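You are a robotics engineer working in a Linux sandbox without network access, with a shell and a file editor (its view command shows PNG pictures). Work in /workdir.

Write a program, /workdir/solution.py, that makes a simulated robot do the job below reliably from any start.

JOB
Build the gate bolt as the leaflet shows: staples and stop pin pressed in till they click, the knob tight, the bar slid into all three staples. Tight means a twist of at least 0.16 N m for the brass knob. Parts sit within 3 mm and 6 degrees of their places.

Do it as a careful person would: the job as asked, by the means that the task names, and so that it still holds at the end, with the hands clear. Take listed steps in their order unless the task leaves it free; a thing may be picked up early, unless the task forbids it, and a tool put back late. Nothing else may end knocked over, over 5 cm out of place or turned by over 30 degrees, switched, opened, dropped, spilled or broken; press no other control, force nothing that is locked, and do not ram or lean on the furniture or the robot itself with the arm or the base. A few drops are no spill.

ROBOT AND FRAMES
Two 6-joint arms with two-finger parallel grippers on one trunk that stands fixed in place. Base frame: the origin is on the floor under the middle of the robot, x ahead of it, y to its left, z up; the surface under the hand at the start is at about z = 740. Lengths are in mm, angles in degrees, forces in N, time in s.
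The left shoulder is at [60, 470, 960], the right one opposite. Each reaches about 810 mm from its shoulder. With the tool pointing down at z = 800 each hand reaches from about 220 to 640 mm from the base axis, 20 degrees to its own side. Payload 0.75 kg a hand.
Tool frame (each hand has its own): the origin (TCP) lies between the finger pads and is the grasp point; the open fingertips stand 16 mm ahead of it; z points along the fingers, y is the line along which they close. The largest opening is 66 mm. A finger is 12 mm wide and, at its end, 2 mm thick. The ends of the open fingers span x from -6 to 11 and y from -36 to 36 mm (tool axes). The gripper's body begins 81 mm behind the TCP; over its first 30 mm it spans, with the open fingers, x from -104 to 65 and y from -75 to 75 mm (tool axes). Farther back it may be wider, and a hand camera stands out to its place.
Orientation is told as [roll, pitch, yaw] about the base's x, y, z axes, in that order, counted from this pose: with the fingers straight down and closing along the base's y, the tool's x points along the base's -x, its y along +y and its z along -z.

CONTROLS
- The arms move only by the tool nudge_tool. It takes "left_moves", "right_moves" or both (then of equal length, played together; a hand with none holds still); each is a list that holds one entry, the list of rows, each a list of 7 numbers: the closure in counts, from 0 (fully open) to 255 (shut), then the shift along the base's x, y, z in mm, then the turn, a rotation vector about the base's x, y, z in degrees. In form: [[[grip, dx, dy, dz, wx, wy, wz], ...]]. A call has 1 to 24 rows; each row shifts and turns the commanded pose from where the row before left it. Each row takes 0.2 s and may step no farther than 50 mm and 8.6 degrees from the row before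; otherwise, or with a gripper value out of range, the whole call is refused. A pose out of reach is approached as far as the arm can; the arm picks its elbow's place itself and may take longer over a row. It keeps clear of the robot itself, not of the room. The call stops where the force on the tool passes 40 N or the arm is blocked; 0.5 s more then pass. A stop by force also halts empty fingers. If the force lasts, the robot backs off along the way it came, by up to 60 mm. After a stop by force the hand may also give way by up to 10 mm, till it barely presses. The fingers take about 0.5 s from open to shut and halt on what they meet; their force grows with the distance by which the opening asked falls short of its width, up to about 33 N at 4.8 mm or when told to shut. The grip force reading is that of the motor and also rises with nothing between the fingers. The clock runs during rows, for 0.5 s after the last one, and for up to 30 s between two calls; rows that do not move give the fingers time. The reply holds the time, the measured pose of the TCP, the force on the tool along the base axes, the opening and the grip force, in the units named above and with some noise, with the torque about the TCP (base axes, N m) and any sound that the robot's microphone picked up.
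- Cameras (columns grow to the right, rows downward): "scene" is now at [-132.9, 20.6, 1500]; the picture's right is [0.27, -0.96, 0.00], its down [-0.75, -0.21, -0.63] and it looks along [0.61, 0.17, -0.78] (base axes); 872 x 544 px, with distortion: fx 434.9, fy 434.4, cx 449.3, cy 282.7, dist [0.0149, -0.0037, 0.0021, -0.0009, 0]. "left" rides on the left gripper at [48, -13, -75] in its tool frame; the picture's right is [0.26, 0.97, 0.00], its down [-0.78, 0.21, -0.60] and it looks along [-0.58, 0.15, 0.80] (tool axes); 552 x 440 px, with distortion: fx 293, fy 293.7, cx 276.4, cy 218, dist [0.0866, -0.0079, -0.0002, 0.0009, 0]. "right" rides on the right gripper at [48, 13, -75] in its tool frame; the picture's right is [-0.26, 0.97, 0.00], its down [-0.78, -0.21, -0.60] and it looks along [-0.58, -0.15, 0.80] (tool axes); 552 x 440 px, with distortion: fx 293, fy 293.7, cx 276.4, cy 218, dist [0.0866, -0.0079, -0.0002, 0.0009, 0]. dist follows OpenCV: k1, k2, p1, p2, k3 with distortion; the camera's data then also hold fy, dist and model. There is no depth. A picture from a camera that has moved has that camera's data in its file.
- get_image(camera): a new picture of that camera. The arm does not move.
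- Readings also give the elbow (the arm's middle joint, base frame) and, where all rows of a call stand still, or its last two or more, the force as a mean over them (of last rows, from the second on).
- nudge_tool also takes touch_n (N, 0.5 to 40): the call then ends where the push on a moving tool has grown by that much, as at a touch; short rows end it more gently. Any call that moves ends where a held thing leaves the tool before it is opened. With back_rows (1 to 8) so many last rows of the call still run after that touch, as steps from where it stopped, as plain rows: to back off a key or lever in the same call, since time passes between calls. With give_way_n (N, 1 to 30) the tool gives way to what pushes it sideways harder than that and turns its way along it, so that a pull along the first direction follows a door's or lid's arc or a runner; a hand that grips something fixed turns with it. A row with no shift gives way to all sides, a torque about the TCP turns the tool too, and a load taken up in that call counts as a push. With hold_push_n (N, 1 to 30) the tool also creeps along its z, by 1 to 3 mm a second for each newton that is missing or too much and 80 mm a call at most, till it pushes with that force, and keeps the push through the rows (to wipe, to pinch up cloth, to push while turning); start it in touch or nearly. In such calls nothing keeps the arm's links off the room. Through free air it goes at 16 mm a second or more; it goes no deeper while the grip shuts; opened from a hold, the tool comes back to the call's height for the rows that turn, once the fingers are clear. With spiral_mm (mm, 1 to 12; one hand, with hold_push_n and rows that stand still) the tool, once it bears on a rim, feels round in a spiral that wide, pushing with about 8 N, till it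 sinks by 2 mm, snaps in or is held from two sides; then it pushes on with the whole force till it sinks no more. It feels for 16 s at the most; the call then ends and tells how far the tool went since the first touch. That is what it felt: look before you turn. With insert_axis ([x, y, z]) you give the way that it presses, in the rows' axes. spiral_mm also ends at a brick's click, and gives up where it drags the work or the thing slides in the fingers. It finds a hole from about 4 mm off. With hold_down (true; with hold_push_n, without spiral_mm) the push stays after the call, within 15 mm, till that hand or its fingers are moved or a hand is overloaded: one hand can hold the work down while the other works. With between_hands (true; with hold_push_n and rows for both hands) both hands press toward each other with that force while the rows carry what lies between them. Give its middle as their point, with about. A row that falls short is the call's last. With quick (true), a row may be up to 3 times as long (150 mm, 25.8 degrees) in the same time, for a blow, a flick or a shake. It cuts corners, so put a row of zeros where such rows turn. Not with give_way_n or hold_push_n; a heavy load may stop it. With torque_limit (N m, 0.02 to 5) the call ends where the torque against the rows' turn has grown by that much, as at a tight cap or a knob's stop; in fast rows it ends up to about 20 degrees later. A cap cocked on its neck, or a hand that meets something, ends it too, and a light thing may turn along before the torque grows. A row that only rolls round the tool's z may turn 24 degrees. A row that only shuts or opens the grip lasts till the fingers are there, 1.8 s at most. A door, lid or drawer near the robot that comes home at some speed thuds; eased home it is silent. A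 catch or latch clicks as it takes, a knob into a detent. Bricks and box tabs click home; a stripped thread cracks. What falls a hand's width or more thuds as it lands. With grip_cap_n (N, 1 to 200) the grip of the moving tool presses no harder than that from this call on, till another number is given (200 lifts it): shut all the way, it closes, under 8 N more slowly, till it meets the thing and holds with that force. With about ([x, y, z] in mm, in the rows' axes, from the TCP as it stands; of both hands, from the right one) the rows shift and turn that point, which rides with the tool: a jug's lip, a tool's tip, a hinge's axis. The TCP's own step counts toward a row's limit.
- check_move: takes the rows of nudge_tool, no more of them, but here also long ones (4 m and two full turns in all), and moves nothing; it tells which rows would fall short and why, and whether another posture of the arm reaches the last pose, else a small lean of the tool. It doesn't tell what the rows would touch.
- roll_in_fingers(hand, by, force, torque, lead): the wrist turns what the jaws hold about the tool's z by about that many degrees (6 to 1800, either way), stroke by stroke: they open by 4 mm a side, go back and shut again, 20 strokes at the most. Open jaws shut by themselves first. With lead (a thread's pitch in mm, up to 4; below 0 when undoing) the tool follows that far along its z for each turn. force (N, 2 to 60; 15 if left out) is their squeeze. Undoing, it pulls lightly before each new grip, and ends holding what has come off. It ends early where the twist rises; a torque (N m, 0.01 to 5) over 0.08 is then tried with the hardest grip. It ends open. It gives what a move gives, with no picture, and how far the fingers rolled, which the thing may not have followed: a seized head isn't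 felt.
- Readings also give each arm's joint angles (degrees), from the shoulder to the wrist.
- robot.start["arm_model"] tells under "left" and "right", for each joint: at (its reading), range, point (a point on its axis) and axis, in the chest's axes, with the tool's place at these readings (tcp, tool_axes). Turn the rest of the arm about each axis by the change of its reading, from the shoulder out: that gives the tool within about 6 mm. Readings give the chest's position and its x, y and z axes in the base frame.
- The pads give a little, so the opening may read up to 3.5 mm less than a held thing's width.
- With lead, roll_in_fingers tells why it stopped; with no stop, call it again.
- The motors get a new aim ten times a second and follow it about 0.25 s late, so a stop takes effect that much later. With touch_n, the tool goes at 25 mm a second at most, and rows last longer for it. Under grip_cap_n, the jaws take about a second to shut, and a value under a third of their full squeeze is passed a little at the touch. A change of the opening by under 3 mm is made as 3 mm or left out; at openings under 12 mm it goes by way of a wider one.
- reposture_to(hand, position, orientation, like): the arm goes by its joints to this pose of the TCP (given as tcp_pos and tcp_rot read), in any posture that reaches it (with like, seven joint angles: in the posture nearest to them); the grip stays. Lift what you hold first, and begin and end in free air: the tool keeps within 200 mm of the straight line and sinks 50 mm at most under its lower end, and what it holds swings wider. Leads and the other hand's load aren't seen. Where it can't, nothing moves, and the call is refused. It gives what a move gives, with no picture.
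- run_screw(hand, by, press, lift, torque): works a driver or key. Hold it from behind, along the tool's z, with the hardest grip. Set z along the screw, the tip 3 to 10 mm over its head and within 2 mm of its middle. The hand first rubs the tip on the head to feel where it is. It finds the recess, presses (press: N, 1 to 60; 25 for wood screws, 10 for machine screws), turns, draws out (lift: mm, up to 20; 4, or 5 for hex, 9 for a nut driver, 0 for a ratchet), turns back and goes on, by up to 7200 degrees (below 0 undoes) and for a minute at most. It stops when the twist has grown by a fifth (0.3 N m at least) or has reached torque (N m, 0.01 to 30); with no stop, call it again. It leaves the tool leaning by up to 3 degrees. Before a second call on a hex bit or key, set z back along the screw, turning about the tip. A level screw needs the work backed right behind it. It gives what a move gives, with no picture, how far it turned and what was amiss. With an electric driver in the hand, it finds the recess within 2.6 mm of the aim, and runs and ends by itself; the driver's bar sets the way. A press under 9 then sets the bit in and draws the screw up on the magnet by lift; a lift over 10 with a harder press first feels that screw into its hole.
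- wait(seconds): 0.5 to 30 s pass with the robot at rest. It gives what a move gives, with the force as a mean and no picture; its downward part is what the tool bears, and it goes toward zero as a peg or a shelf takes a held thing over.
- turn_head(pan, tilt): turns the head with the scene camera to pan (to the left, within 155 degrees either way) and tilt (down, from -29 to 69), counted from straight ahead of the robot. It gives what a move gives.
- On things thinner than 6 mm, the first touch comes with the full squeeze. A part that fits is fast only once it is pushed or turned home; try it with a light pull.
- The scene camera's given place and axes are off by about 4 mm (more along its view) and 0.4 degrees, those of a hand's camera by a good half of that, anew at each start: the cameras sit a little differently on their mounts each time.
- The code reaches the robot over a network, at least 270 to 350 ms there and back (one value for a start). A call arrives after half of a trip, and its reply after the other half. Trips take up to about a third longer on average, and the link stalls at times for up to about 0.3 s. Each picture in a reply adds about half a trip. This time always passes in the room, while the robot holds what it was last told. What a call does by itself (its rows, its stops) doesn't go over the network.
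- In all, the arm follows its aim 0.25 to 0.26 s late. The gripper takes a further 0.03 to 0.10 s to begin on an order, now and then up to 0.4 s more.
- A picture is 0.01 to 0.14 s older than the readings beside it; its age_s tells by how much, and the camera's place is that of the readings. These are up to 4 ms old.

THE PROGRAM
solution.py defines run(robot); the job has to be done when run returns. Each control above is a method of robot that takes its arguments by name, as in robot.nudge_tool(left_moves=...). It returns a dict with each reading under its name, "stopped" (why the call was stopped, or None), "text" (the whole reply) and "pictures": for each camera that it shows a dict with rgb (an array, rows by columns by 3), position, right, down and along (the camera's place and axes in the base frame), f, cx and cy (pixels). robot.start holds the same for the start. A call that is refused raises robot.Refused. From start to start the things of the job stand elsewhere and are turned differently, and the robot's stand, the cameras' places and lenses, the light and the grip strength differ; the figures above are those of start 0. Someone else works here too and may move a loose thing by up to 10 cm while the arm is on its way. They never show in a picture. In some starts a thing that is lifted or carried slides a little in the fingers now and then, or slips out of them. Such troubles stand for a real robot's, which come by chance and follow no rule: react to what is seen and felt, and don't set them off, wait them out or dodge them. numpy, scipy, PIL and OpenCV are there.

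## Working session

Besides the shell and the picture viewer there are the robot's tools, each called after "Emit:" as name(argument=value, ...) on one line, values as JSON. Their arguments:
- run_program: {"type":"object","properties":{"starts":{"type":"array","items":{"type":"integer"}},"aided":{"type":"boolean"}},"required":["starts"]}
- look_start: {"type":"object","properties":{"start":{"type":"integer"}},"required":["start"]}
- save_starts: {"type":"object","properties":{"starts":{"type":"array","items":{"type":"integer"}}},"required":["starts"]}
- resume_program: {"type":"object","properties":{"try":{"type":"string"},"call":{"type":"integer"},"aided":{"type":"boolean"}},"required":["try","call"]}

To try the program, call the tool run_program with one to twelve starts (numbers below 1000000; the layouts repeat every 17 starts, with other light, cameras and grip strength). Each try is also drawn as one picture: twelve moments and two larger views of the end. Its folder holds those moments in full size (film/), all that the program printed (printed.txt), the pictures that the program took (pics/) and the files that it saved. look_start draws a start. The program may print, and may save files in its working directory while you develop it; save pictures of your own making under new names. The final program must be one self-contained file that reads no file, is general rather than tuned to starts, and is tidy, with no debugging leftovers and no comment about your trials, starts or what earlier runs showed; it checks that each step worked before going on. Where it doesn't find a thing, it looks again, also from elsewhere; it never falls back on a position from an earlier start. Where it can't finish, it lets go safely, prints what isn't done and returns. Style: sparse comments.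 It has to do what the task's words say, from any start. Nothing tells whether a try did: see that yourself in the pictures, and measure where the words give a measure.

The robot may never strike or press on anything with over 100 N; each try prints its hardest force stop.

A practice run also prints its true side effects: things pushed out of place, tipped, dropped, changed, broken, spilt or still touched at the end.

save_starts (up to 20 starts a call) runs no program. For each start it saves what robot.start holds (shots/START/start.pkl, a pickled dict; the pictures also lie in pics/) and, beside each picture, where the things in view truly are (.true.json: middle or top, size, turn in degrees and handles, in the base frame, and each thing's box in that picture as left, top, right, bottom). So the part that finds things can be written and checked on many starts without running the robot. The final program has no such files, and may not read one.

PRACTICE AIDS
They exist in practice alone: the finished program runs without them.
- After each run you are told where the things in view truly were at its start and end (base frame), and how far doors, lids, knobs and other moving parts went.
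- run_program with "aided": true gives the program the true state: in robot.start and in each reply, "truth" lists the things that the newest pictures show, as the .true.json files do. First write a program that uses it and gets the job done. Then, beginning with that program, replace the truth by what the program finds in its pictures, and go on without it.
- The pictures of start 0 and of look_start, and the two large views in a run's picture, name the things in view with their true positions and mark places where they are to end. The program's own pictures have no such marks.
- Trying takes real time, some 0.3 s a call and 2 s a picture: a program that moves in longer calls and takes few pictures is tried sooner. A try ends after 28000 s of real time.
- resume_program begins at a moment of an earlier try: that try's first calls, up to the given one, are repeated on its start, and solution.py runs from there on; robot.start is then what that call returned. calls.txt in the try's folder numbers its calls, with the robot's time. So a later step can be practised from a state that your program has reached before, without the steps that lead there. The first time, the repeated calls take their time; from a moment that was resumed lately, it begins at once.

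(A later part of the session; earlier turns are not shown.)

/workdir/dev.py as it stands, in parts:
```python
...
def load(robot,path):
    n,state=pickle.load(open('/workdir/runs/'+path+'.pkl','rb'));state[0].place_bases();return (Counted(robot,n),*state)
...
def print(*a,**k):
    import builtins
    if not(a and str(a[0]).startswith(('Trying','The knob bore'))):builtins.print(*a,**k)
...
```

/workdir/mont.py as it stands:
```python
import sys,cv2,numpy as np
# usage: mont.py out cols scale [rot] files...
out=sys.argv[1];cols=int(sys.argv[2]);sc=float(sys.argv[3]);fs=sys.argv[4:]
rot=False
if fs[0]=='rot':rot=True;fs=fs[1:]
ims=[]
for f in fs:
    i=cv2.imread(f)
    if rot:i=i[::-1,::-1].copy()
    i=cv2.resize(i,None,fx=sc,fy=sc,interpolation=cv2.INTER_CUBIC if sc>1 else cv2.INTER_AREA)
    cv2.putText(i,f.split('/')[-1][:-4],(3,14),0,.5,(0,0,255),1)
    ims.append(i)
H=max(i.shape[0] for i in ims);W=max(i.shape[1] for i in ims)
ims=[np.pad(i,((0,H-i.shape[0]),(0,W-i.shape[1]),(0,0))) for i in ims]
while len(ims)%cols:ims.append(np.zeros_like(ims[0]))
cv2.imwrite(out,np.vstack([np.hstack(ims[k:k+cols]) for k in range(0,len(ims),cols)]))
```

Emit:
run_program(starts=[169,174,176,170,177,178,179,180,181,182], aided=true)

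```text
start 169: the program ran to its end; ended at 1441 s after 634 calls; force stops 0; side effects: none; picture: runs/064_start169/film.png
truly, at the start (base frame, mm): oak show board middle [590.0, -94.0, 758.0], turned 107.0 degrees; back plate middle [507.0, 357.0, 756.0], turned 96.0 degrees; keeper plate middle [503.0, 173.0, 756.0], turned -54.0 degrees; slide bar middle [326.0, 74.0, 746.0], turned -108.0 degrees; guide staple middle [448.0, -44.0, 747.0], turned -85.0 degrees; guide staple middle [308.0, -97.0, 747.0], turned 122.0 degrees; guide staple middle [569.0, -315.0, 747.0], turned -81.0 degrees; brass knob middle [383.0, -130.0, 753.0], turned 22.0 degrees; stop pin middle [467.0, -168.0, 748.0], turned -15.0 degrees; staple rack middle [353.0, -271.0, 752.0], turned -93.0 degrees; plate rest middle [507.0, 240.0, 747.0], turned -71.0 degrees; leaflet middle [821.0, -84.0, 873.0], turned -95.0 degrees
truly, at the end (base frame, mm): oak show board middle [465.0, -168.0, 758.0], turned 88.0 degrees; back plate middle [506.0, 397.0, 742.0], turned 5.0 degrees; keeper plate middle [503.0, 173.0, 756.0], turned -55.0 degrees; slide bar middle [326.0, 74.0, 746.0], turned -108.0 degrees; guide staple middle [581.0, -238.0, 747.0], turned 89.0 degrees; guide staple middle [308.0, -97.0, 747.0], turned 122.0 degrees; guide staple middle [581.0, -325.0, 747.0], turned 59.0 degrees; brass knob middle [383.0, -130.0, 753.0], turned 22.0 degrees; stop pin middle [492.0, -369.0, 748.0], turned -31.0 degrees; staple rack middle [353.0, -271.0, 752.0], turned -93.0 degrees
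GAVE UP lay the back plate on its pegs it went wrong too often

start 174: the program ran to its end; ended at 3802 s after 1581 calls; force stops 0; side effects: none; picture: runs/064_start174/film.png
truly, at the start (base frame, mm): oak show board middle [515.0, 62.0, 758.0], turned -95.0 degrees; back plate middle [339.0, 459.0, 756.0], turned -156.0 degrees; keeper plate middle [289.0, 118.0, 742.0], turned 73.0 degrees; slide bar middle [501.0, 345.0, 746.0], turned -80.0 degrees; guide staple middle [536.0, -141.0, 747.0], turned 136.0 degrees; guide staple middle [362.0, 112.0, 747.0], turned -90.0 degrees; guide staple middle [447.0, -230.0, 747.0], turned 41.0 degrees; brass knob middle [269.0, -255.0, 753.0], turned -89.0 degrees; stop pin middle [271.0, 17.0, 748.0], turned 2.0 degrees; staple rack middle [320.0, -180.0, 752.0], turned -90.0 degrees; plate rest middle [345.0, 370.0, 747.0], turned -90.0 degrees; leaflet middle [724.0, 25.0, 873.0], turned -89.0 degrees
truly, at the end (base frame, mm): oak show board middle [483.0, 153.0, 758.0], turned -93.0 degrees; back plate middle [483.0, 163.0, 770.0], turned 87.0 degrees; keeper plate middle [477.0, 51.0, 770.0], turned 87.0 degrees; slide bar middle [482.0, 133.0, 779.0], turned -94.0 degrees; guide staple middle [481.0, 118.0, 774.0], turned 87.0 degrees; guide staple middle [486.0, 208.0, 774.0], turned 86.0 degrees; guide staple middle [477.0, 51.0, 774.0], turned 87.0 degrees; brass knob middle [231.0, -281.0, 760.0], turned 120.0 degrees; stop pin middle [271.0, 17.0, 748.0], turned 2.0 degrees; plate rest middle [345.0, 370.0, 747.0], turned -90.0 degrees; staple rack middle [320.0, -180.0, 752.0], turned -90.0 degrees
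GAVE UP screw the knob in it went wrong too often

start 176: the program ran to its end; ended at 3633 s after 1409 calls; force stops 0; side effects: none; picture: runs/064_start176/film.png
truly, at the start (base frame, mm): oak show board middle [547.0, -26.0, 758.0], turned 81.0 degrees; back plate middle [443.0, 372.0, 756.0], turned -45.0 degrees; keeper plate middle [417.0, 17.0, 742.0], turned 99.0 degrees; slide bar middle [365.0, 220.0, 746.0], turned 155.0 degrees; guide staple middle [312.0, 82.0, 747.0], turned -98.0 degrees; guide staple middle [386.0, 115.0, 747.0], turned -127.0 degrees; guide staple middle [414.0, -51.0, 747.0], turned -103.0 degrees; brass knob middle [305.0, 46.0, 753.0], turned -88.0 degrees; stop pin middle [353.0, -128.0, 748.0], turned 142.0 degrees; staple rack middle [307.0, -128.0, 752.0], turned -90.0 degrees; plate rest middle [478.0, 377.0, 747.0], turned -65.0 degrees
truly, at the end (base frame, mm): oak show board middle [547.0, -26.0, 758.0], turned 81.0 degrees; back plate middle [443.0, 372.0, 756.0], turned -45.0 degrees; keeper plate middle [417.0, 17.0, 742.0], turned 99.0 degrees; slide bar middle [365.0, 220.0, 746.0], turned 155.0 degrees; guide staple middle [312.0, 82.0, 747.0], turned -98.0 degrees; guide staple middle [386.0, 115.0, 747.0], turned -127.0 degrees; guide staple middle [414.0, -51.0, 747.0], turned -103.0 degrees; brass knob middle [305.0, 46.0, 753.0], turned -88.0 degrees; stop pin middle [353.0, -128.0, 748.0], turned 142.0 degrees; plate rest middle [478.0, 377.0, 747.0], turned -65.0 degrees
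GAVE UP find the parts it went wrong too often

start 170: the program ran to its end; ended at 2476 s after 1082 calls; force stops 0; side effects: none; picture: runs/064_start170/film.png
truly, at the start (base frame, mm): oak show board middle [558.0, 98.0, 758.0], turned -86.0 degrees; back plate middle [403.0, 539.0, 753.0], turned 66.0 degrees; keeper plate middle [351.0, 354.0, 757.0], turned 44.0 degrees; slide bar middle [515.0, 417.0, 754.0], turned -168.0 degrees; guide staple middle [357.0, 183.0, 747.0], turned 163.0 degrees; guide staple middle [573.0, -258.0, 747.0], turned 4.0 degrees; guide staple middle [314.0, 8.0, 747.0], turned -56.0 degrees; brass knob middle [302.0, -158.0, 753.0], turned -145.0 degrees; stop pin middle [343.0, -347.0, 748.0], turned -60.0 degrees; staple rack middle [370.0, -180.0, 752.0], turned -90.0 degrees; plate rest middle [381.0, 389.0, 747.0], turned -72.0 degrees
truly, at the end (base frame, mm): oak show board middle [483.0, 182.0, 758.0], turned -121.0 degrees; back plate middle [488.0, 191.0, 770.0], turned -121.0 degrees; keeper plate middle [431.0, 95.0, 770.0], turned 59.0 degrees; slide bar middle [473.0, 166.0, 779.0], turned -121.0 degrees; guide staple middle [511.0, 229.0, 774.0], turned 60.0 degrees; guide staple middle [430.0, 95.0, 774.0], turned 60.0 degrees; guide staple middle [465.0, 152.0, 774.0], turned -122.0 degrees; brass knob middle [482.0, 181.0, 797.0], turned 118.0 degrees; stop pin middle [547.0, 289.0, 771.0], turned 46.0 degrees; plate rest middle [381.0, 389.0, 747.0], turned -72.0 degrees; staple rack middle [370.0, -180.0, 752.0], turned -90.0 degrees
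BUILT

start 177: the program ran to its end; ended at 7191 s after 3143 calls; force stops 0; side effects: none; picture: runs/064_start177/film.png
truly, at the start (base frame, mm): oak show board middle [542.0, -3.0, 758.0], turned -87.0 degrees; back plate middle [515.0, 388.0, 751.0], turned 169.0 degrees; keeper plate middle [430.0, 550.0, 742.0], turned 31.0 degrees; slide bar middle [353.0, 125.0, 746.0], turned 97.0 degrees; guide staple middle [470.0, -386.0, 747.0], turned 83.0 degrees; guide staple middle [302.0, -293.0, 747.0], turned 7.0 degrees; guide staple middle [552.0, -262.0, 747.0], turned 4.0 degrees; brass knob middle [330.0, -43.0, 753.0], turned -73.0 degrees; stop pin middle [325.0, -161.0, 748.0], turned -38.0 degrees; staple rack middle [370.0, -180.0, 752.0], turned -90.0 degrees; plate rest middle [402.0, 354.0, 747.0], turned -99.0 degrees
truly, at the end (base frame, mm): oak show board middle [505.0, 176.0, 758.0], turned -113.0 degrees; back plate middle [509.0, 185.0, 770.0], turned -113.0 degrees; keeper plate middle [466.0, 81.0, 770.0], turned -113.0 degrees; slide bar middle [580.0, 420.0, 746.0], turned 120.0 degrees; guide staple middle [466.0, 82.0, 774.0], turned -113.0 degrees; guide staple middle [527.0, 226.0, 776.0], turned 67.0 degrees; guide staple middle [492.0, 143.0, 774.0], turned 67.0 degrees; brass knob middle [330.0, -43.0, 753.0], turned -73.0 degrees; stop pin middle [325.0, -161.0, 748.0], turned -38.0 degrees; plate rest middle [402.0, 354.0, 747.0], turned -99.0 degrees; staple rack middle [370.0, -180.0, 752.0], turned -90.0 degrees
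GAVE UP start the bar there is no good grip on the bar

start 178: the program ran to its end; ended at 2905 s after 1209 calls; force stops 0; side effects: none; picture: runs/064_start178/film.png
truly, at the start (base frame, mm): oak show board middle [529.0, 125.0, 758.0], turned 155.0 degrees; back plate middle [476.0, 468.0, 751.0], turned -167.0 degrees; keeper plate middle [467.0, 346.0, 752.0], turned 116.0 degrees; slide bar middle [299.0, 296.0, 746.0], turned -82.0 degrees; guide staple middle [310.0, 105.0, 747.0], turned -126.0 degrees; guide staple middle [533.0, -219.0, 747.0], turned 143.0 degrees; guide staple middle [523.0, -126.0, 747.0], turned 77.0 degrees; brass knob middle [321.0, -362.0, 753.0], turned -5.0 degrees; stop pin middle [504.0, -25.0, 748.0], turned 86.0 degrees; plate rest middle [380.0, 389.0, 747.0], turned -81.0 degrees; staple rack middle [370.0, -180.0, 752.0], turned -90.0 degrees
truly, at the end (base frame, mm): oak show board middle [432.0, 162.0, 758.0], turned -144.0 degrees; back plate middle [440.0, 168.0, 770.0], turned 36.0 degrees; keeper plate middle [349.0, 102.0, 770.0], turned -144.0 degrees; slide bar middle [416.0, 151.0, 779.0], turned -144.0 degrees; guide staple middle [476.0, 194.0, 774.0], turned -144.0 degrees; guide staple middle [349.0, 102.0, 774.0], turned -145.0 degrees; guide staple middle [403.0, 142.0, 774.0], turned -144.0 degrees; brass knob middle [430.0, 161.0, 797.0], turned 15.0 degrees; stop pin middle [532.0, 236.0, 771.0], turned 5.0 degrees; plate rest middle [380.0, 389.0, 747.0], turned -81.0 degrees; staple rack middle [370.0, -180.0, 752.0], turned -90.0 degrees
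BUILT

start 179: the program ran to its end; ended at 2843 s after 1291 calls; force stops 0; side effects: none; picture: runs/064_start179/film.png
truly, at the start (base frame, mm): oak show board middle [546.0, 180.0, 758.0], turned -101.0 degrees; back plate middle [515.0, 558.0, 756.0], turned 31.0 degrees; keeper plate middle [403.0, 259.0, 742.0], turned 103.0 degrees; slide bar middle [467.0, 371.0, 749.0], turned -4.0 degrees; guide staple middle [317.0, -200.0, 747.0], turned 2.0 degrees; guide staple middle [315.0, 146.0, 747.0], turned 153.0 degrees; guide staple middle [410.0, 146.0, 747.0], turned -149.0 degrees; brass knob middle [384.0, -266.0, 753.0], turned 119.0 degrees; stop pin middle [462.0, -213.0, 748.0], turned -77.0 degrees; staple rack middle [370.0, -80.0, 752.0], turned -90.0 degrees; plate rest middle [460.0, 500.0, 747.0], turned -93.0 degrees
truly, at the end (base frame, mm): oak show board middle [521.0, 212.0, 758.0], turned -95.0 degrees; back plate middle [522.0, 222.0, 770.0], turned -95.0 degrees; keeper plate middle [512.0, 110.0, 770.0], turned 85.0 degrees; slide bar middle [519.0, 192.0, 779.0], turned -95.0 degrees; guide staple middle [512.0, 111.0, 774.0], turned 85.0 degrees; guide staple middle [525.0, 267.0, 774.0], turned 84.0 degrees; guide staple middle [518.0, 177.0, 774.0], turned 86.0 degrees; brass knob middle [521.0, 210.0, 797.0], turned 74.0 degrees; stop pin middle [531.0, 337.0, 771.0], turned -16.0 degrees; plate rest middle [460.0, 500.0, 747.0], turned -93.0 degrees
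BUILT

start 180: the program ran to its end; ended at 2491 s after 1103 calls; force stops 0; side effects: none; picture: runs/064_start180/film.png
truly, at the start (base frame, mm): oak show board middle [525.0, 160.0, 758.0], turned -90.0 degrees; back plate middle [539.0, 494.0, 742.0], turned -62.0 degrees; keeper plate middle [308.0, 307.0, 742.0], turned -174.0 degrees; slide bar middle [330.0, 166.0, 746.0], turned -105.0 degrees; guide staple middle [643.0, 91.0, 747.0], turned 64.0 degrees; guide staple middle [496.0, -123.0, 747.0], turned 115.0 degrees; guide staple middle [412.0, 101.0, 747.0], turned 104.0 degrees; brass knob middle [526.0, -29.0, 753.0], turned -118.0 degrees; stop pin middle [347.0, -261.0, 748.0], turned -58.0 degrees; staple rack middle [370.0, -80.0, 752.0], turned -90.0 degrees; plate rest middle [395.0, 470.0, 747.0], turned -90.0 degrees
truly, at the end (base frame, mm): oak show board middle [497.0, 192.0, 758.0], turned -87.0 degrees; back plate middle [496.0, 202.0, 770.0], turned 94.0 degrees; keeper plate middle [503.0, 90.0, 770.0], turned -87.0 degrees; slide bar middle [498.0, 172.0, 779.0], turned -87.0 degrees; guide staple middle [499.0, 157.0, 774.0], turned 93.0 degrees; guide staple middle [503.0, 90.0, 774.0], turned 93.0 degrees; guide staple middle [494.0, 247.0, 774.0], turned 93.0 degrees; brass knob middle [497.0, 190.0, 797.0], turned -162.0 degrees; stop pin middle [489.0, 317.0, 771.0], turned 82.0 degrees; plate rest middle [395.0, 470.0, 747.0], turned -90.0 degrees
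BUILT

start 181: the program ran to its end; ended at 7644 s after 3028 calls; force stops 0; side effects: none; picture: runs/064_start181/film.png
truly, at the start (base frame, mm): oak show board middle [499.0, 173.0, 758.0], turned -174.0 degrees; back plate middle [313.0, 386.0, 756.0], turned 90.0 degrees; keeper plate middle [575.0, 420.0, 742.0], turned 122.0 degrees; slide bar middle [544.0, 295.0, 746.0], turned -11.0 degrees; guide staple middle [296.0, -182.0, 747.0], turned -157.0 degrees; guide staple middle [316.0, 46.0, 747.0], turned 113.0 degrees; guide staple middle [551.0, 35.0, 747.0], turned 47.0 degrees; brass knob middle [428.0, -216.0, 753.0], turned -139.0 degrees; stop pin middle [303.0, -93.0, 748.0], turned -118.0 degrees; staple rack middle [370.0, -180.0, 752.0], turned -90.0 degrees; plate rest middle [370.0, 390.0, 747.0], turned -92.0 degrees
truly, at the end (base frame, mm): oak show board middle [422.0, 130.0, 758.0], turned -146.0 degrees; back plate middle [431.0, 136.0, 770.0], turned -147.0 degrees; keeper plate middle [338.0, 73.0, 770.0], turned -146.0 degrees; slide bar middle [406.0, 119.0, 779.0], turned -146.0 degrees; guide staple middle [337.0, 74.0, 774.0], turned 34.0 degrees; guide staple middle [468.0, 160.0, 774.0], turned -146.0 degrees; guide staple middle [393.0, 111.0, 774.0], turned -147.0 degrees; brass knob middle [421.0, 129.0, 797.0], turned -167.0 degrees; plate rest middle [370.0, 390.0, 747.0], turned -92.0 degrees; staple rack middle [370.0, -180.0, 752.0], turned -90.0 degrees
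GAVE UP press the stop pin in it went wrong too often

start 182: the program ran to its end; ended at 2241 s after 1010 calls; force stops 0; side effects: none; picture: runs/064_start182/film.png
truly, at the start (base frame, mm): oak show board middle [559.0, 133.0, 758.0], turned 79.0 degrees; back plate middle [410.0, 581.0, 756.0], turned -171.0 degrees; keeper plate middle [356.0, 268.0, 742.0], turned -4.0 degrees; slide bar middle [530.0, 403.0, 746.0], turned -101.0 degrees; guide staple middle [348.0, 109.0, 747.0], turned -176.0 degrees; guide staple middle [386.0, -277.0, 747.0], turned -37.0 degrees; guide staple middle [325.0, -108.0, 747.0], turned -84.0 degrees; brass knob middle [302.0, -51.0, 753.0], turned 60.0 degrees; stop pin middle [450.0, -75.0, 748.0], turned 16.0 degrees; staple rack middle [370.0, -80.0, 752.0], turned -90.0 degrees; plate rest middle [358.0, 495.0, 747.0], turned -91.0 degrees
truly, at the end (base frame, mm): oak show board middle [524.0, 264.0, 758.0], turned 64.0 degrees; back plate middle [520.0, 255.0, 770.0], turned -116.0 degrees; keeper plate middle [569.0, 356.0, 770.0], turned 64.0 degrees; slide bar middle [533.0, 282.0, 779.0], turned 64.0 degrees; guide staple middle [500.0, 214.0, 774.0], turned 64.0 degrees; guide staple middle [568.0, 356.0, 774.0], turned -116.0 degrees; guide staple middle [539.0, 295.0, 774.0], turned 65.0 degrees; brass knob middle [525.0, 266.0, 797.0], turned -103.0 degrees; stop pin middle [469.0, 152.0, 771.0], turned 91.0 degrees; plate rest middle [358.0, 495.0, 747.0], turned -91.0 degrees
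BUILT
```

```bash
cd /workdir; ./I 064_start169 064_start174 064_start176 064_start177 064_start181 | cut -c1-150 | awk '{c[$0]++; print}' | head -170
```

```text
== 064_start169
INJECT 94 pin at [ 486. -326.  786.]  [([480, -267, 748], 90)]
TROUBLE 282 lay_the_back_plate_on_its_pegs a pose is out of reach
INJECT 290 back plate at [486. 359. 810.]  [([502, 361, 755], 9)]
TROUBLE 317 lay_the_back_plate_on_its_pegs a pose is out of reach
TROUBLE 353 lay_the_back_plate_on_its_pegs the held thing left the tool
TROUBLE 378 lay_the_back_plate_on_its_pegs a pose is out of reach
TROUBLE 409 lay_the_back_plate_on_its_pegs a pose is out of reach
TROUBLE 437 lay_the_back_plate_on_its_pegs a pose is out of reach
TROUBLE 473 lay_the_back_plate_on_its_pegs a pose is out of reach
TROUBLE 505 lay_the_back_plate_on_its_pegs a pose is out of reach
TROUBLE 535 lay_the_back_plate_on_its_pegs a pose is out of reach
TROUBLE 564 lay_the_back_plate_on_its_pegs a pose is out of reach
TROUBLE 592 lay_the_back_plate_on_its_pegs a pose is out of reach
TROUBLE 619 lay_the_back_plate_on_its_pegs a pose is out of reach
== 064_start174
INJECT 278 staple at [ 494. -101.  789.]  [([502, -97, 747], 90), ([486, 208, 774], 0), ([447, -230, 747], 90)]
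TROUBLE 576 screw_the_knob_in the knob has moved
587-660 seek  knob is nowhere to be seen  
TROUBLE 660 screw_the_knob_in the knob is nowhere to be seen
664-736 seek  knob is nowhere to be seen  
INJECT 769 knob at [ 229. -306.  806.]  [([231, -281, 760], 180)]
774-851 seek  knob is nowhere to be seen  
855-932 seek  knob is nowhere to be seen  
936-1016 seek  knob is nowhere to be seen  
1020-1099 seek  knob is nowhere to be seen  
1103-1178 seek  knob is nowhere to be seen  
1182-1259 seek  knob is nowhere to be seen  
1263-1342 seek  knob is nowhere to be seen  
1346-1422 seek  knob is nowhere to be seen  
1426-1499 seek  knob is nowhere to be seen  
1503-1577 seek  knob is nowhere to be seen  
== 064_start176
50-141 seek  pin is nowhere to be seen  
TROUBLE 141 find_the_parts the pin is nowhere to be seen
145-248 seek  pin is nowhere to be seen  
252-341 seek  pin is nowhere to be seen  
345-425 seek  pin is nowhere to be seen  
429-511 seek  pin is nowhere to be seen  
515-606 seek  pin is nowhere to be seen  
610-712 seek  pin is nowhere to be seen  
716-808 seek  pin is nowhere to be seen  
812-907 seek  pin is nowhere to be seen  
911-1005 seek  pin is nowhere to be seen  
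1009-1096 seek  pin is nowhere to be seen  
1100-1196 seek  pin is nowhere to be seen  
1200-1298 seek  pin is nowhere to be seen  
1302-1405 seek  pin is nowhere to be seen  
== 064_start177
TROUBLE 143 lay_the_back_plate_on_its_pegs the back plate has moved
INJECT 177 back plate at [573. 334. 799.]  [([578, 339, 742], 0)]
192 > drag back plate[579 337 743]
210 > drag back plate[580 340 742]
228 > drag back plate[580 342 743]
246 > drag back plate[581 344 743]
265 > drag back plate[581 347 742]
284 > drag back plate[582 349 743]
305 > drag back plate[583 352 743]
INJECT 511 staple at [469. -47. 788.]  [([470, -386, 747], 90), ([525, 226, 774], 0), ([470, -45, 747], 90)]
INJECT 672 staple at [429. 103. 817.]  [([379, 89, 757], 180), ([525, 226, 774], 0), ([490, 143, 774], 0)]
INJECT 800 bar at [445. 180. 821.]  [([426, 181, 769], 161)]
815 > drag bar[426 180 768]
835 > drag bar[415 188 765]
TROUBLE 871 start_the_bar the grip on the bar failed
TROUBLE 1014 start_the_bar the bar is not where it was put
1024-1131 seek  bar is nowhere to be seen  
TROUBLE 1131 start_the_bar the bar is nowhere to be seen
1135-1246 seek  bar is nowhere to be seen  
*** 1311 ['heard: pop'] None
TROUBLE 1537 start_the_bar there is no good grip on the bar
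TROUBLE 1765 start_the_bar there is no good grip on the bar
TROUBLE 1989 start_the_bar there is no good grip on the bar
TROUBLE 2219 start_the_bar there is no good grip on the bar
TROUBLE 2447 start_the_bar there is no good grip on the bar
TROUBLE 2686 start_the_bar there is no good grip on the bar
TROUBLE 2911 start_the_bar there is no good grip on the bar
TROUBLE 3137 start_the_bar there is no good grip on the bar
== 064_start181
INJECT 211 keeper plate at [485. 205. 812.]  [([485, 211, 775], 10)]
INJECT 505 bar at [555. 252. 810.]  [([567, 256, 746], 0)]
INJECT 700 knob at [411.  62. 850.]  [([521, 12, 752], 71)]
INJECT 964 pin at [335. 209. 854.]  [([157, 118, 54], 90)]
969-1088 seek  pin is nowhere to be seen  
WIPED 1113  [('board', [-2, -5, -10], 0), ]
1116-1256 seek  pin is nowhere to be seen  
WIPED 1280  [('board', [-2, -5, -10], 0), ]
1283-1411 seek  pin is nowhere to be seen  
WIPED 1435  [('board', [-1, -5, -10], 0), ]
1438-1573 seek  pin is nowhere to be seen  
WIPED 1598  [('board', [-1, -5, -10], 0), ]
1601-1717 seek  pin is nowhere to be seen  
WIPED 1741  [('board', [-1, -5, -10], 0), ]
1744-1898 seek  pin is nowhere to be seen  
WIPED 1924  [('board', [-1, -5, -10], 0), ]
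1927-2061 seek  pin is nowhere to be seen  
WIPED 2094  [('board', [-2, -5, -10], 0), ]
2097-2226 seek  pin is nowhere to be seen  
WIPED 2252  [('board', [-2, -5, -10], 0), ]
2255-2377 seek  pin is nowhere to be seen  
WIPED 2403  [('board', [-2, -5, -10], 0), ]
2406-2531 seek  pin is nowhere to be seen  
WIPED 2559  [('board', [-2, -5, -10], 0), ]
2562-2678 seek  pin is nowhere to be seen  
WIPED 2703  [('board', [-2, -5, -10], 0), ]
2706-2837 seek  pin is nowhere to be seen  
WIPED 2861  [('board', [-1, -5, -10], 0), ]
2864-2997 seek  pin is nowhere to be seen  
WIPED 3025  [('board', [-2, -5, -10], 0), ]
```

```bash
cd /workdir && W=170 ./L 064_start176 'open_to|travel|send|settle' | sed -n 1,110p; W=170 ./L 063_start176 'open_to|travel|send|settle' | sed -n 1,60p | grep -A12 'find_the_parts'
```

```text
##### find_the_board 0 t 0.0 real 0 cpu 1
=== ck find_the_board 0
  6-6 sight_mark View board[554 -14 759] => True 
      fit[16]x4 s=0.90 n=242 d= [ 9. -2.5 1. -4.2 1.8 1.9]
  9-9 sight_mark View board[551 -17 759] => True 
      fit[16]x1 s=0.88 n=266 d= [-4.1 -3.7 -0.3 -0.1 -0.3 0.1]
  12-12 sight_mark View board[551 -15 759] => True 
      fit[16]x20 s=0.81 n=285 d= [-1.2 -3.2 2.5 -0.7 -0.6 -0.2]
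  16-16 sight_mark View board[551 -15 759] => True 
      fit[16]x1 s=1.00 n=252 d= [ 1.1 0.4 0.7 0. 0.4 -0.1]
  19-19 sight_mark View board[551 -15 759] => True 
      fit[16]x1 s=0.95 n=252 d= [ 0.6 -0.9 0.3 0.1 -0. 0.1]
  22-22 sight_mark View board[551 -15 759] => True 
      fit[16]x1 s=0.90 n=230 d= [-0.1 -0.4 -0.5 -0.1 0. -0. ]
  25-25 sight_mark View board[551 -15 759] => True 
      fit[16]x1 s=0.90 n=199 d= [ 1.8 0.8 -0.9 0.1 0. 0.4]
4-25 calibrate left 6 cpu4.3
  29-29 sight_mark View rack[ 306 -128 752] => True 
      fit[9]x4 s=1.00 n=177 d= [-2. -6.8 -3.2 -1.7 1.2 2.6]
  31-31 sight_mark View board[550 -16 759] => True 
      fit[16]x1 s=0.93 n=221 d= [ 2.1 -10.3 -0.7 -1.7 0.4 0.2]
  34-34 sight_mark View rack[ 312 -122 752] => True 
      fit[9]x1 s=0.99 n=181 d= [ 6.2 -0.7 2.3 0.2 0.1 -0.3]
  36-36 sight_mark View board[550 -16 759] => True 
      fit[16]x1 s=0.96 n=256 d= [ 0. -0.7 -0.2 0.1 -0.1 0.1]
  39-39 sight_mark View rack[ 311 -123 752] => True 
      fit[9]x1 s=0.97 n=150 d= [ 2. 0.4 -0.6 0.1 -2.4 -0.1]
  41-41 sight_mark View rack[ 312 -123 752] => True 
      fit[9]x1 s=0.97 n=159 d= [-1.4 0.2 -0.2 -0.3 0.2 0.1]
  43-43 sight_mark View rack[ 312 -123 752] => True 
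      fit[9]x1 s=0.93 n=163 d= [-1.1 0.8 -1.5 0.1 0.4 -0.2]
  47-47 sight_mark View board[550 -17 759] => True 
      fit[16]x1 s=1.00 n=209 d= [-1.6 -0.3 -0.2 0. 0.3 0.1]
25-47 calibrate right (rack[ 312 -122 752],board[550 -17 759]) 7 cpu5.0
50-50 sight_mark View board[550 -19 759] => True 
    fit[16]x20 s=0.78 n=202 d= [-10.1 -13.9 -0.8 0.1 0.8 -0.8]
50-50 sight_mark View rack[ 312 -122 752] => False 
    fit[9]x1 s=1.00 n=126 d= [-10.2 -8.5 -0.1 -0.4 0.5 -1. ]

##### find_the_parts 50 t 86.7 real 80 cpu 14
=== ck find_the_parts 50
50 > seek
  52-58 examine staple[418 -46 747] => staple[417 -46 747] cpu3.0
      fit[5]x28 s=0.75 n=196 d= [-0.3 -0.5 -0.3 -0.1 -0. 27.7]
      fit[2]x28 s=0.42 n=90 d= [ 1.1 -0.1 -0.5 -0. 0. -7.5]
  58-67 examine pin[ 354 -122 748] => staple[ 358 -126 756] cpu7.8
      fit[9]x109 s=0.97 n=406 d= [-0.8 -1.1 0.3 -0. 0. -0.2]
      fit[5]x109 s=0.59 n=158 d= [ 2.3 0.2 0.5 12.3 -8.2 3.2]
      fit[2]x109 s=0.80 n=89 d= [ 2.8 -0.9 2.2 -5.1 -0.7 1.9]
  70-74 examine staple[388 122 747] => staple[387 120 747] cpu3.4
      fit[5]x28 s=0.90 n=196 d= [-1.3 -2.4 -0.5 0. -0.1 9. ]
      fit[2]x28 s=0.51 n=89 d= [ -1.6 0.1 0. 0. -0. -22.4]
  74-78 examine staple[314 86 747] => staple[313 85 747] cpu3.0
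      fit[5]x28 s=0.75 n=175 d= [ -1.3 -1. -0.2 -0.1 0.1 -25.9]
      fit[2]x28 s=0.48 n=92 d= [-0.1 1.7 -0.1 0. -0. 13.7]
50-141 seek => !! the pin is nowhere to be seen cpu28.9
TROUBLE 141 find_the_parts the pin is nowhere to be seen
141 > recover
  141 > let_go left
  141-142 let_go 
  142 > let_go right
  142-143 let_go 
  143-145 review 
      fit[16]x13 s=0.79 n=202 d= [-0.2 -0. 0.1 0. 0. -2.5]
      fit[9]x13 s=1.00 n=116 d= [-0.4 0.7 0.1 -0. 0. 0.3]
      fit[6]x13 s=0.97 n=58 d= [ 0.1 -0. -0.1 -0. 0. -0. ]
  145 > seek pin[ 312 -122 748]
    147-153 examine pin[ 312 -122 748] cpu6.5
        fit[9]x109 s=0.99 n=381 d= [-0.1 -0.3 -0.2 -0. -0. 0. ]
        fit[5]x109 s=0.26 n=132 d= [ 0.2 -2.5 -1.3 4.9 1.7 -0.6]
        fit[2]x109 s=0.26 n=55 d= [ 3.8 4.2 -0.2 0.2 -1.4 -6.3]
    155-159 examine pin[302 90 748] => staple[313 85 747] cpu2.9
        fit[5]x28 s=0.71 n=172 d= [-0.9 -0.4 0.2 -0. 0. -6.2]
        fit[2]x28 s=0.52 n=93 d= [ 0.1 -0.9 0.1 -0. 0. -0.7]
    159-166 examine pin[ 474 -144 748] cpu6.1
        fit[16]x109 s=0.96 n=218 d= [ 0.2 -0. 0. 0. 0. 0. ]
        fit[5]x109 s=0.42 n=170 d= [ -3.9 2.1 -10.5 2.5 -8.6 6.6]
        fit[2]x109 s=0.27 n=90 d= [-2.7 1.6 -0.6 1. 1.5 -1. ]
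    223-229 examine pin[460 325 748] cpu4.8
        fit[6]x109 s=0.55 n=565 d= [-2.7 -0.3 -0.5 0.2 -0. 0.1]
        fit[5]x109 s=0.63 n=44 d= [ -0.9 2.8 -0. -0. -0. -29.5]
        fit[2]x109 s=0.57 n=22 d= [-0.9 -1.4 4.4 -2. 4. -1.9]
  145-248 seek => !! the pin is nowhere to be seen cpu32.1
141-248 recover => !! the pin is nowhere to be seen cpu32.7
248 > recover
  248 > let_go left
  248-249 let_go 
  249 > let_go right
  249-250 let_go 
  250-252 review 
      fit[16]x13 s=0.79 n=202 d= [-0.5 0. 0.1 0. 0. -2.5]
      fit[9]x13 s=1.00 n=116 d= [-0.3 1. 0. -0. 0. 0.3]
      fit[6]x13 s=0.97 n=58 d= [ 3.2 0.5 0. -0. -0. 0. ]
  252 > seek pin[ 312 -122 748]
    254-262 examine pin[ 312 -122 748] cpu5.9
        fit[9]x109 s=0.98 n=348 d= [ 0.2 0.2 0.2 -0. 0. -0.1]
        fit[5]x109 s=0.44 n=116 d= [-1.3 -4. -9.5 -2.4 11.7 9.7]
        fit[2]x109 s=0.45 n=85 d= [ 3.8 -1.5 -1.5 3.9 0.1 -8.3]
    264-270 examine pin[302 90 748] => staple[314 86 746] cpu2.8
        fit[5]x28 s=0.78 n=171 d= [-1.7 -0.8 -0.9 0. 0. 24.2]
        fit[2]x28 s=0.52 n=88 d= [-0.5 0.3 -0. -0. 0. 0. ]
  252-341 seek => !! the pin is nowhere to be seen cpu20.1
248-341 recover => !! the pin is nowhere to be seen cpu20.6
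341 > recover
  341 > let_go left
  341-342 let_go 
  342 > let_go right
  342-343 let_go 
  343-345 review 
##### find_the_parts 50 t 85.1 real 75 cpu 13
=== ck find_the_parts 50
50 > seek
  52-58 examine staple[418 -46 747] => staple[417 -45 747] cpu2.6
      fit[5]x28 s=0.70 n=201 d= [-0.8 0.9 0.5 0. -0. 2.7]
      fit[2]x28 s=0.50 n=88 d= [ 1.1 -0.3 -0.1 -0. -0. -7. ]
  58-63 examine pin[ 354 -122 748] => pin[ 357 -123 748] cpu7.7
      fit[9]x109 s=1.00 n=379 d= [-1. -1.4 0.1 0. -0. -0.1]
      fit[5]x109 s=0.45 n=176 d= [ 1.4 -1.2 4.6 10.1 -6.5 3.8]
      fit[2]x109 s=0.80 n=99 d= [ 2.4 -0.9 0.8 -2. 3.6 3.9]
  65-71 examine staple[388 122 747] => staple[387 120 747] cpu2.6
      fit[5]x28 s=0.75 n=191 d= [-0.6 -0.9 0.1 0. -0.1 -6.5]
      fit[2]x28 s=0.46 n=93 d= [ 0.7 0.6 -0.1 0. -0. 3. ]
  71-75 examine staple[314 86 747] => staple[314 86 747] cpu2.9
```

```bash
cd /workdir && ls runs/064_start176 | head -30; python3 mont.py v/a.png 2 0.8 runs/064_start176/f0067_examine*.jpg; cat /tmp/ev.py
```

```text
calls.txt
ck_end.pkl
ck_find_the_board.pkl
ck_find_the_parts.pkl
f0006_sight_mark0.jpg
f0009_sight_mark0.jpg
f0012_sight_mark0.jpg
f0016_sight_mark0.jpg
f0019_sight_mark0.jpg
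f0022_sight_mark0.jpg
f0025_sight_mark0.jpg
f0029_sight_mark0.jpg
f0031_sight_mark0.jpg
f0034_sight_mark0.jpg
f0036_sight_mark0.jpg
f0039_sight_mark0.jpg
f0041_sight_mark0.jpg
f0043_sight_mark0.jpg
f0047_sight_mark0.jpg
f0050_sight_mark0.jpg
f0058_examine0.jpg
f0058_examine1.jpg
f0067_examine0.jpg
f0067_examine1.jpg
f0074_examine0.jpg
f0074_examine1.jpg
f0078_examine0.jpg
f0078_examine1.jpg
f0145_review0.jpg
f0153_examine0.jpg
import sys;sys.path.insert(0,'/workdir')
from dev import *
from multiprocessing import Pool
def do(c):
    vs=[unpack(p) for p in c['views']];g=KINDS['staple'].at(pose((*c['c'][:2],TABLE))@KINDS['staple'].lying)
    sup=[KINDS[n].at(P) for n,P in c['wood']];sup=[t for t in sup if t.distance(apply(g.pose,g.skin))<15];o={}
    for n in SMALL:
        k=KINDS[n];f=search(vs,k.at(pose((*c["c"][:2],TABLE))@k.lying),sup,sup);t=k.at(f.pose)
        o[n]=(f.score,f.count,np.mean([v.contrast(t.solid) for v in vs]),norm(t.centre-c['true'][1]) if c['true'] else 0)
    return c['f'][5:],c['true'] and c['true'][0],o,len(sup)
if __name__=='__main__':
    R=Pool(2).map(do,pickle.load(open('/tmp/cases.pkl','rb')));pickle.dump(R,open('/tmp/R.pkl','wb'))
    for lab in('staple','pin',None):
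        for n in SMALL:
            A=np.array([o[n] for f,l,o,s in R if l==lab]);print(lab,'as',n,len(A),'score',np.sort(A[:,0])[[0,1,2,len(A)//2,-3,-2,-1]],'contrast',np.sort(A[:,2])[[0,1,2,len(A)//2,-3,-2,-1]])
    for f,l,o,s in R:
        ok=[n for n in SMALL if o[n][0]>SURE[n] and o[n][1]>60 and o[n][2]>.4];got=max(ok,key=lambda n:o[n][0]*o[n][1]**.5,default=None)
        if got!=l:print(f,l,got,s,{n:np.round(o[n],2).tolist() for n in o})
```

View /workdir/v/a.png

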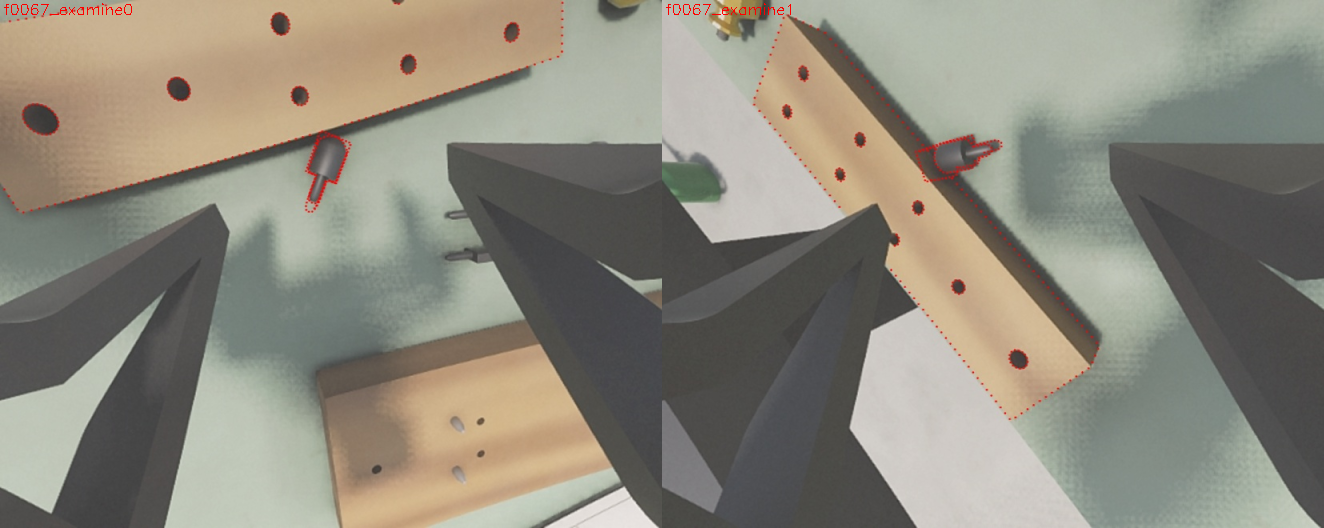

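```bash
cd /workdir && python3 - <<'EOF'
import pickle,numpy as np
R=pickle.load(open('/tmp/R.pkl','rb'))
print(len(R))
for p,q in((1,.5),(2,.5),(1,.25),(1,0)):
    out={}
    for lab in('staple','pin'):
        r=np.sort([o['staple'][0]**p*o['staple'][1]**q/(o['pin'][0]**p*o['pin'][1]**q+1e-9) for f,l,o,s in R if l==lab])**(1/p)
        out[lab]=(r[:6] if lab=='staple' else r[-6:]).round(2)
    print(p,q,out,'case176',(.59**p*158**q/(.8**p*89**q))**(1/p))
EOF
W=190 ./L 064_start169 'send|fit\[' | awk '$0 ~ /lay_the_back/ {f=1} f' | sed -n 1,75p
```

```text
309
1 0.5 {'staple': array([1.41, 1.66, 1.73, 1.77, 1.77, 1.78]), 'pin': array([0.74, 0.77, 0.78, 0.83, 0.84, 0.91])} case176 0.9826425476257857
2 0.5 {'staple': array([1.17, 1.39, 1.45, 1.47, 1.47, 1.48]), 'pin': array([0.64, 0.69, 0.69, 0.72, 0.74, 0.75])} case176 0.8512924755182656
1 0.25 {'staple': array([1.17, 1.39, 1.45, 1.47, 1.47, 1.48]), 'pin': array([0.64, 0.69, 0.69, 0.72, 0.74, 0.75])} case176 0.8512924755182656
1 0 {'staple': array([0.97, 1.16, 1.21, 1.22, 1.22, 1.22]), 'pin': array([0.56, 0.61, 0.62, 0.62, 0.64, 0.66])} case176 0.7374999999999999
##### lay_the_back_plate_on_its_pegs 232 t 604.9 real 399 cpu 91
=== ck lay_the_back_plate_on_its_pegs 232
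232 > fetch back plate[510 331 749] (@[-10. 0. 0.],@[-10. 0. 0.]) (@[-10. 0. 0.],@[-10. 0. 0.])
      232-234 travel @[ 250. -480. 1050.] q[ 4. -33. 122. -8. 93. 13.] t616.5 
    234-235 travel @[525.2 349.7 851. ] q[ 7. 42. 71. 19. 79. 5.] t620.6 
    236-238 travel @[522. 312. 851.4] q[ 26. 45. 63. -21. 83. -144.] t629.3 
  232-239 examine back plate[510 331 749] => back plate[489 356 756] 
  239 > move back plate[489 356 756] (grip(z[ 0. 0. -1.],o66,w1.00),grip(z[ 0. 0. -1.],o66,w1.00),grip(z[-0.14 0. -0.99],o66,w0.89))
    239-239 plan_move back plate[489 356 756] (grip(z[ 0. 0. -1.],o66,w1.00),grip(z[ 0. 0. -1.],o66,w1.00),grip(z[-0.14 0. -0.99],o66,w0.89)) () 
    239-239 plan_move back plate[489 356 756] () 
  239-239 move => False cpu2.0
  239 > make_room back plate[489 356 756]
        239-241 travel @[ 250. 480. 1050.] q[ 2. -34. 122. -1. 88. 9.] t640.6 
      241-242 travel @[386.7 -23.8 849. ] q[49. 42. 74. 22. 51. 66.] t646.0 
      243-244 travel @[430. -47. 828.] q[36. 52. 62. 50. 67. 76.] t649.6 
    239-245 examine staple[383 0 747] => staple[382 -1 747] cpu2.8
    245 > move staple[382 -1 747] (grip(z[ 0.77 0. -0.64],o48,w1.00),grip(z[ 0.77 0. -0.64],o41,w0.80)) (midway[360 0 750])
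      245-245 plan_move staple[382 -1 747] (grip(z[ 0.77 0. -0.64],o48,w1.00),grip(z[ 0.77 0. -0.64],o41,w0.80)) (midway[360 0 750]) => (right,grip(z[ 0.98 0. -0.21],o48,w0.83),@[-1.1 0. 7. 
      245 > pick right staple[382 -1 747] grip(z[ 0.98 0. -0.21],o48,w0.83) @[-1.1 0. 7. ]
        245-246 open_to 48 o=48.0 
        246-248 travel @[367.9 -1.3 796.3] q[ 61. 56. 51. -8. 71. -117.] t671.8 
        249-249 confirm View staple[381 -1 747] 
        249-250 settle @[367.6 -1.6 772.4] 1.50 3 miss [ 0.5 -0.8 -1.6 -0.4 0.1 -0.4] F[1.9, 0.8, -0.1] 
        250-254 creep @[367.6 -1.6 759.4] [ 3.5 0. 16.2] 4.50 [-0. 0. -1.] => 0.23 miss [ 1.2 2.2 -0.5 0.1 0. -0.1] F[0.7, 0.6, -1.0] 
        254-256 settle @[367.6 -1.6 758.4] 1.00 0.80 miss [-0.6 -0.6 -0.5 -0.7 0.5 0.1] F[2.0, 1.2, -1.0] 
        256-257 open_to 0 o=31.2 
      245-258 pick 
      258 > put_down right @[ 581. -264. 740.]
        258-261 travel @[ 581. -277.2 783.7] q[ 19. 50. 64. 11. 61. 106.] t701.6 
        261-262 settle @[ 581. -277.2 763.7] 2 2 miss [-0.4 1. 0.1 0.2 0.1 0.4] F[-10.4, -3.6, -1.3] 
        262-265 creep @[ 581. -277.2 758.7] => 0.05 miss [-0.9 0.1 -0.1 -0.1 0.3 0.2] F[1.4, 0.1, -1.9] 
        265-266 open_to 40.20 o=40.3 
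      258-267 put_down 
    245-267 move => True cpu6.3
  239-267 make_room cpu11.5
      267-268 travel @[ 250. -480. 1050.] q[ 4. -33. 121. 3. 91. 4.] t717.1 
    268-269 travel @[511.9 365.1 858.4] q[ 8. 46. 63. 11. 92. -20.] t721.2 
    270-271 travel @[464.8 389.9 852.7] q[ 1. 20. 107. 30. 50. -42.] t724.9 
  267-272 examine back plate[489 356 756] => back plate[490 356 755] cpu1.5
  272 > move back plate[490 356 755] (grip(z[ 0. 0. -1.],o66,w1.00),grip(z[ 0. 0. -1.],o66,w1.00),grip(z[-0.14 0. -0.99],o66,w0.89))
    272-272 plan_move back plate[490 356 755] (grip(z[ 0. 0. -1.],o66,w1.00),grip(z[ 0. 0. -1.],o66,w1.00),grip(z[-0.14 0. -0.99],o66,w0.89)) () => (left,grip(z[-0.28 0. -0.96],o66,w0.77),@[
    272 > pick left back plate[490 356 755] grip(z[-0.28 0. -0.96],o66,w0.77) @[0. 0. 0.]
      272-273 travel @[489.5 366.3 806.3] q[ 4. 31. 101. 29. 48. 81.] t733.4 
      274-274 confirm View back plate[489 356 756] 
      274-275 settle @[488.4 366.2 782.7] 1.50 3 miss [-0.3 1.5 -0.1 -0.1 0.4 -0.3] F[-0.7, -0.5, -0.1] 
      275-279 creep @[488.4 366.2 769.7] [ 3.5 0. 16.2] 4.50 [ 0. 0. -1.] => -0.65 miss [ 1.6 0.3 0.6 -0.4 -0. 0.2] F[-0.6, -0.2, -1.7] 
      279-280 settle @[488.4 366.2 768.7] 1.00 0.80 miss [-0.1 -0.8 0.2 -0.6 0.2 -0.1] F[1.2, 0.2, -1.7] 
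      280-281 open_to 0 o=53.8 
    272-282 pick 
    282 > put_down left @[361. -22. 740.]
      282-282 travel @[365.3 -14.6 782. ] => !! a pose is out of reach q[ 3. 32. 101. 31. 48. 78.] t748.1 
    282-282 put_down => !! a pose is out of reach 
  272-282 move => !! a pose is out of reach cpu1.9
232-282 fetch => !! a pose is out of reach cpu18.5
TROUBLE 282 lay_the_back_plate_on_its_pegs a pose is out of reach
282 > recover
  282 > let_go left
    284-284 plan_move back plate[485 357 815] ((16,left,grip(z[-0.28 0. -0.96],o66,w0.77),@[0. 0. 0.])) => (left,grip(z[-0.28 0. -0.96],o66,w0.77),@[0. 0. 0.],@[493. 396. 740.]) 
    284 > put_down left @[493. 396. 740.]
      287-288 open_to 0 o=0.0 
INJECT 290 back plate at [486. 359. 810.] truth [([502.0, 361.0, 755.0], 9)]
    284-290 put_down => !! injected drop 
  282-290 let_go => !! injected drop 
282-290 recover => !! injected drop 
290 > recover
  290 > let_go left
  290-292 let_go 
  292 > let_go right
  292-293 let_go 
      293-294 travel @[ 250. 480. 1050.] q[ 2. -32. 118. -1. 92. 8.] t773.7 
  293-295 review 
  295 > seek back plate[487 367 742]
    295-296 open_to 66 o=66.0 
    296-297 travel @[474.6 405.4 949.8] q[-1. 17. 94. 23. 73. 25.] t780.1 
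      298-299 travel @[509.6 366.5 844.5] q[ 7. 47. 63. 12. 91. -21.] t784.6 
```

```bash
cd /workdir && sed -n 60,157p src/a_geom.py; W=230 ./L 064_start169 'send|fit\[' | grep -E 'put_down left|out of reach q|pick left' | head -24
```

```text
def apply(M, X):
    return np.asarray(X, float) @ M[:3, :3].T + M[:3, 3]


def skew(v):
    return np.array([[0, -v[2], v[1]], [v[2], 0, -v[0]], [-v[1], v[0], 0]])


def adjoint(M):
    A = np.zeros((6, 6))
    A[:3, :3] = A[3:, 3:] = M[:3, :3]
    A[:3, 3:] = skew(M[:3, 3]) @ M[:3, :3] * RAD
    return A


def heading(v):
    return np.arctan2(v[1], v[0]) / RAD


def flat(p):
    """A point or direction on the table as a complex number."""
    return p[0] + 1j * p[1]


def wrap(a, period=360):
    return (a + period / 2) % period - period / 2


def angle(a, b):
    return np.arccos(np.clip(a @ b / norm(a) / norm(b), -1, 1)) / RAD


def gap(A, B):
    return norm(A[:3, 3] - B[:3, 3]), norm(rotvec(A[:3, :3].T @ B[:3, :3]))


def between(A, B, t):
    return pose(A[:3, 3] + t * (B[:3, 3] - A[:3, 3]), rot(t * rotvec(B[:3, :3] @ A[:3, :3].T)) @ A[:3, :3])


# The arms' kinematics, as the readings count them.

SIDE = {'left': -1, 'right': 1}
DOWN = turn(y=180)
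UPPER, FORE, HAND = np.hypot(60, 300), 300.0, 199.7
CRANK = np.arctan2(60, 300) / RAD
FLANGE = pose((HAND, 0, 0), (0, 90, 0))
MOUNT = {'left': twist([47.7, -12.6, -75.25, -31.15, -23.99, 72.42]),
         'right': twist([47.7, 12.6, -75.25, -25.68, -33.36, 100.8])}


def shoulder(hand):
    return np.array([60, -470.0 * SIDE[hand], 960])


def forward(hand, q):
    """The tool's pose, and the point and axis of each joint."""
    s = SIDE[hand]
    M, points, axes = np.eye(4), [], []
    links = (shoulder(hand), (0, 0, 0), (60, 0, 300), (FORE, 0, 0), (0, 0, 0), (0, 0, 0))
    for link, axis, a in zip(links, (s * EZ, EY, EY, s * EX, EY, s * EX), q - np.array([0, 0, 90, 0, 0, 0])):
        M = M @ pose(link, axis * a)
        points.append(M[:3, 3])
        axes.append(M[:3, :3] @ axis)
    return M @ FLANGE, np.array(points), np.array(axes)


def jacobian(hand, q):
    M, points, axes = forward(hand, q)
    return np.c_[np.cross(axes, M[:3, 3] - points) * RAD, axes].T


def inverse(hand, M):
    s = SIDE[hand]
    (xx, yx, zx, px), (xy, yy, zy, py), (xz, yz, zz, pz) = M[:3].tolist()
    wx, wy, wz = px - HAND * zx - 60, py - HAND * zy + 470 * s, pz - HAND * zz - 960
    d = math.hypot(wx, wy, wz)
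    if not 60 < d < UPPER + FORE:
        return None
    waist = math.atan2(wy, wx)
    lift = math.asin(wz / d) + math.acos((UPPER ** 2 + d * d - FORE ** 2) / (2 * UPPER * d))
    elbow = math.pi - math.acos((UPPER ** 2 + FORE ** 2 - d * d) / (2 * UPPER * FORE))
    cw, sw, cp, sp = math.cos(waist), math.sin(waist), math.cos(elbow - lift), math.sin(elbow - lift)
    along = lambda x, y, z: cp * (cw * x + sw * y) - sp * z
    roll = math.atan2(cw * zy - sw * zx, -sp * (cw * zx + sw * zy) - cp * zz)
    return np.array([s * waist, (90 - CRANK) * RAD - lift, elbow + CRANK * RAD, s * roll,
                     math.acos(max(-1, min(1, along(zx, zy, zz)))), s * math.atan2(along(yx, yy, yz), -along(xx, xy, xz))]) / RAD


def joints_at(hand, M, q):
    """The joint angles near q that give the pose M."""
    scale = np.array([1, 1, 1, 3, 3, 3])
    for _ in range(3):
        A, J = forward(hand, q)[0], jacobian(hand, q) * scale[:, None]
        miss = np.r_[M[:3, 3] - A[:3, 3], rotvec(M[:3, :3] @ A[:3, :3].T)] * scale
        q = q + solve(J.T @ J + 0.01 * np.eye(6), J.T @ miss)
    return q
    272 > pick left back plate[490 356 755] grip(z[-0.28 0. -0.96],o66,w0.77) @[0. 0. 0.]
    282 > put_down left @[361. -22. 740.]
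      282-282 travel @[365.3 -14.6 782. ] => !! a pose is out of reach q[ 3. 32. 101. 31. 48. 78.] t748.1 
    284 > put_down left @[493. 396. 740.]
    306 > pick left back plate[485 360 755] grip(z[-0.28 0. -0.96],o66,w0.77) @[0. 0. 0.]
    317 > put_down left @[361. -22. 740.]
      317-317 travel @[364.9 -15.3 781.5] => !! a pose is out of reach q[ 3. 32. 100. 30. 50. 65.] t819.7 
    319 > put_down left @[493. 396. 740.]
    338 > pick left back plate[494 396 742] grip(z[-0.28 0. -0.96],o66,w0.77) @[0. 0. 0.]
    369 > pick left back plate[492 402 742] grip(z[-0.28 0. -0.96],o66,w0.77) @[0. 0. 0.]
    378 > put_down left @[361. -22. 740.]
      378-378 travel @[364.9 -15.2 781.8] => !! a pose is out of reach q[ 8. 43. 77. 1. 73. 13.] t940.7 
    380 > put_down left @[493. 396. 740.]
    399 > pick left back plate[493 397 742] grip(z[-0.28 0. -0.96],o66,w0.77) @[0. 0. 0.]
    409 > put_down left @[361. -22. 740.]
      409-409 travel @[364.7 -15.7 782.4] => !! a pose is out of reach q[ 8. 44. 76. 1. 74. 13.] t1000.9 
    411 > put_down left @[493. 396. 740.]
    427 > pick left back plate[493 396 742] grip(z[-0.28 0. -0.96],o66,w0.77) @[0. 0. 0.]
    437 > put_down left @[361. -22. 740.]
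      437-437 travel @[365.3 -14.5 782.3] => !! a pose is out of reach q[ 9. 44. 76. 1. 74. 13.] t1056.4 
    439 > put_down left @[493. 396. 740.]
    460 > pick left back plate[493 396 742] grip(z[-0.28 0. -0.96],o66,w0.77) @[0. 0. 0.]
    473 > put_down left @[361. -22. 740.]
      473-473 travel @[365. -15.1 782.5] => !! a pose is out of reach q[ 9. 45. 76. 0. 74. 14.] t1126.0 
```

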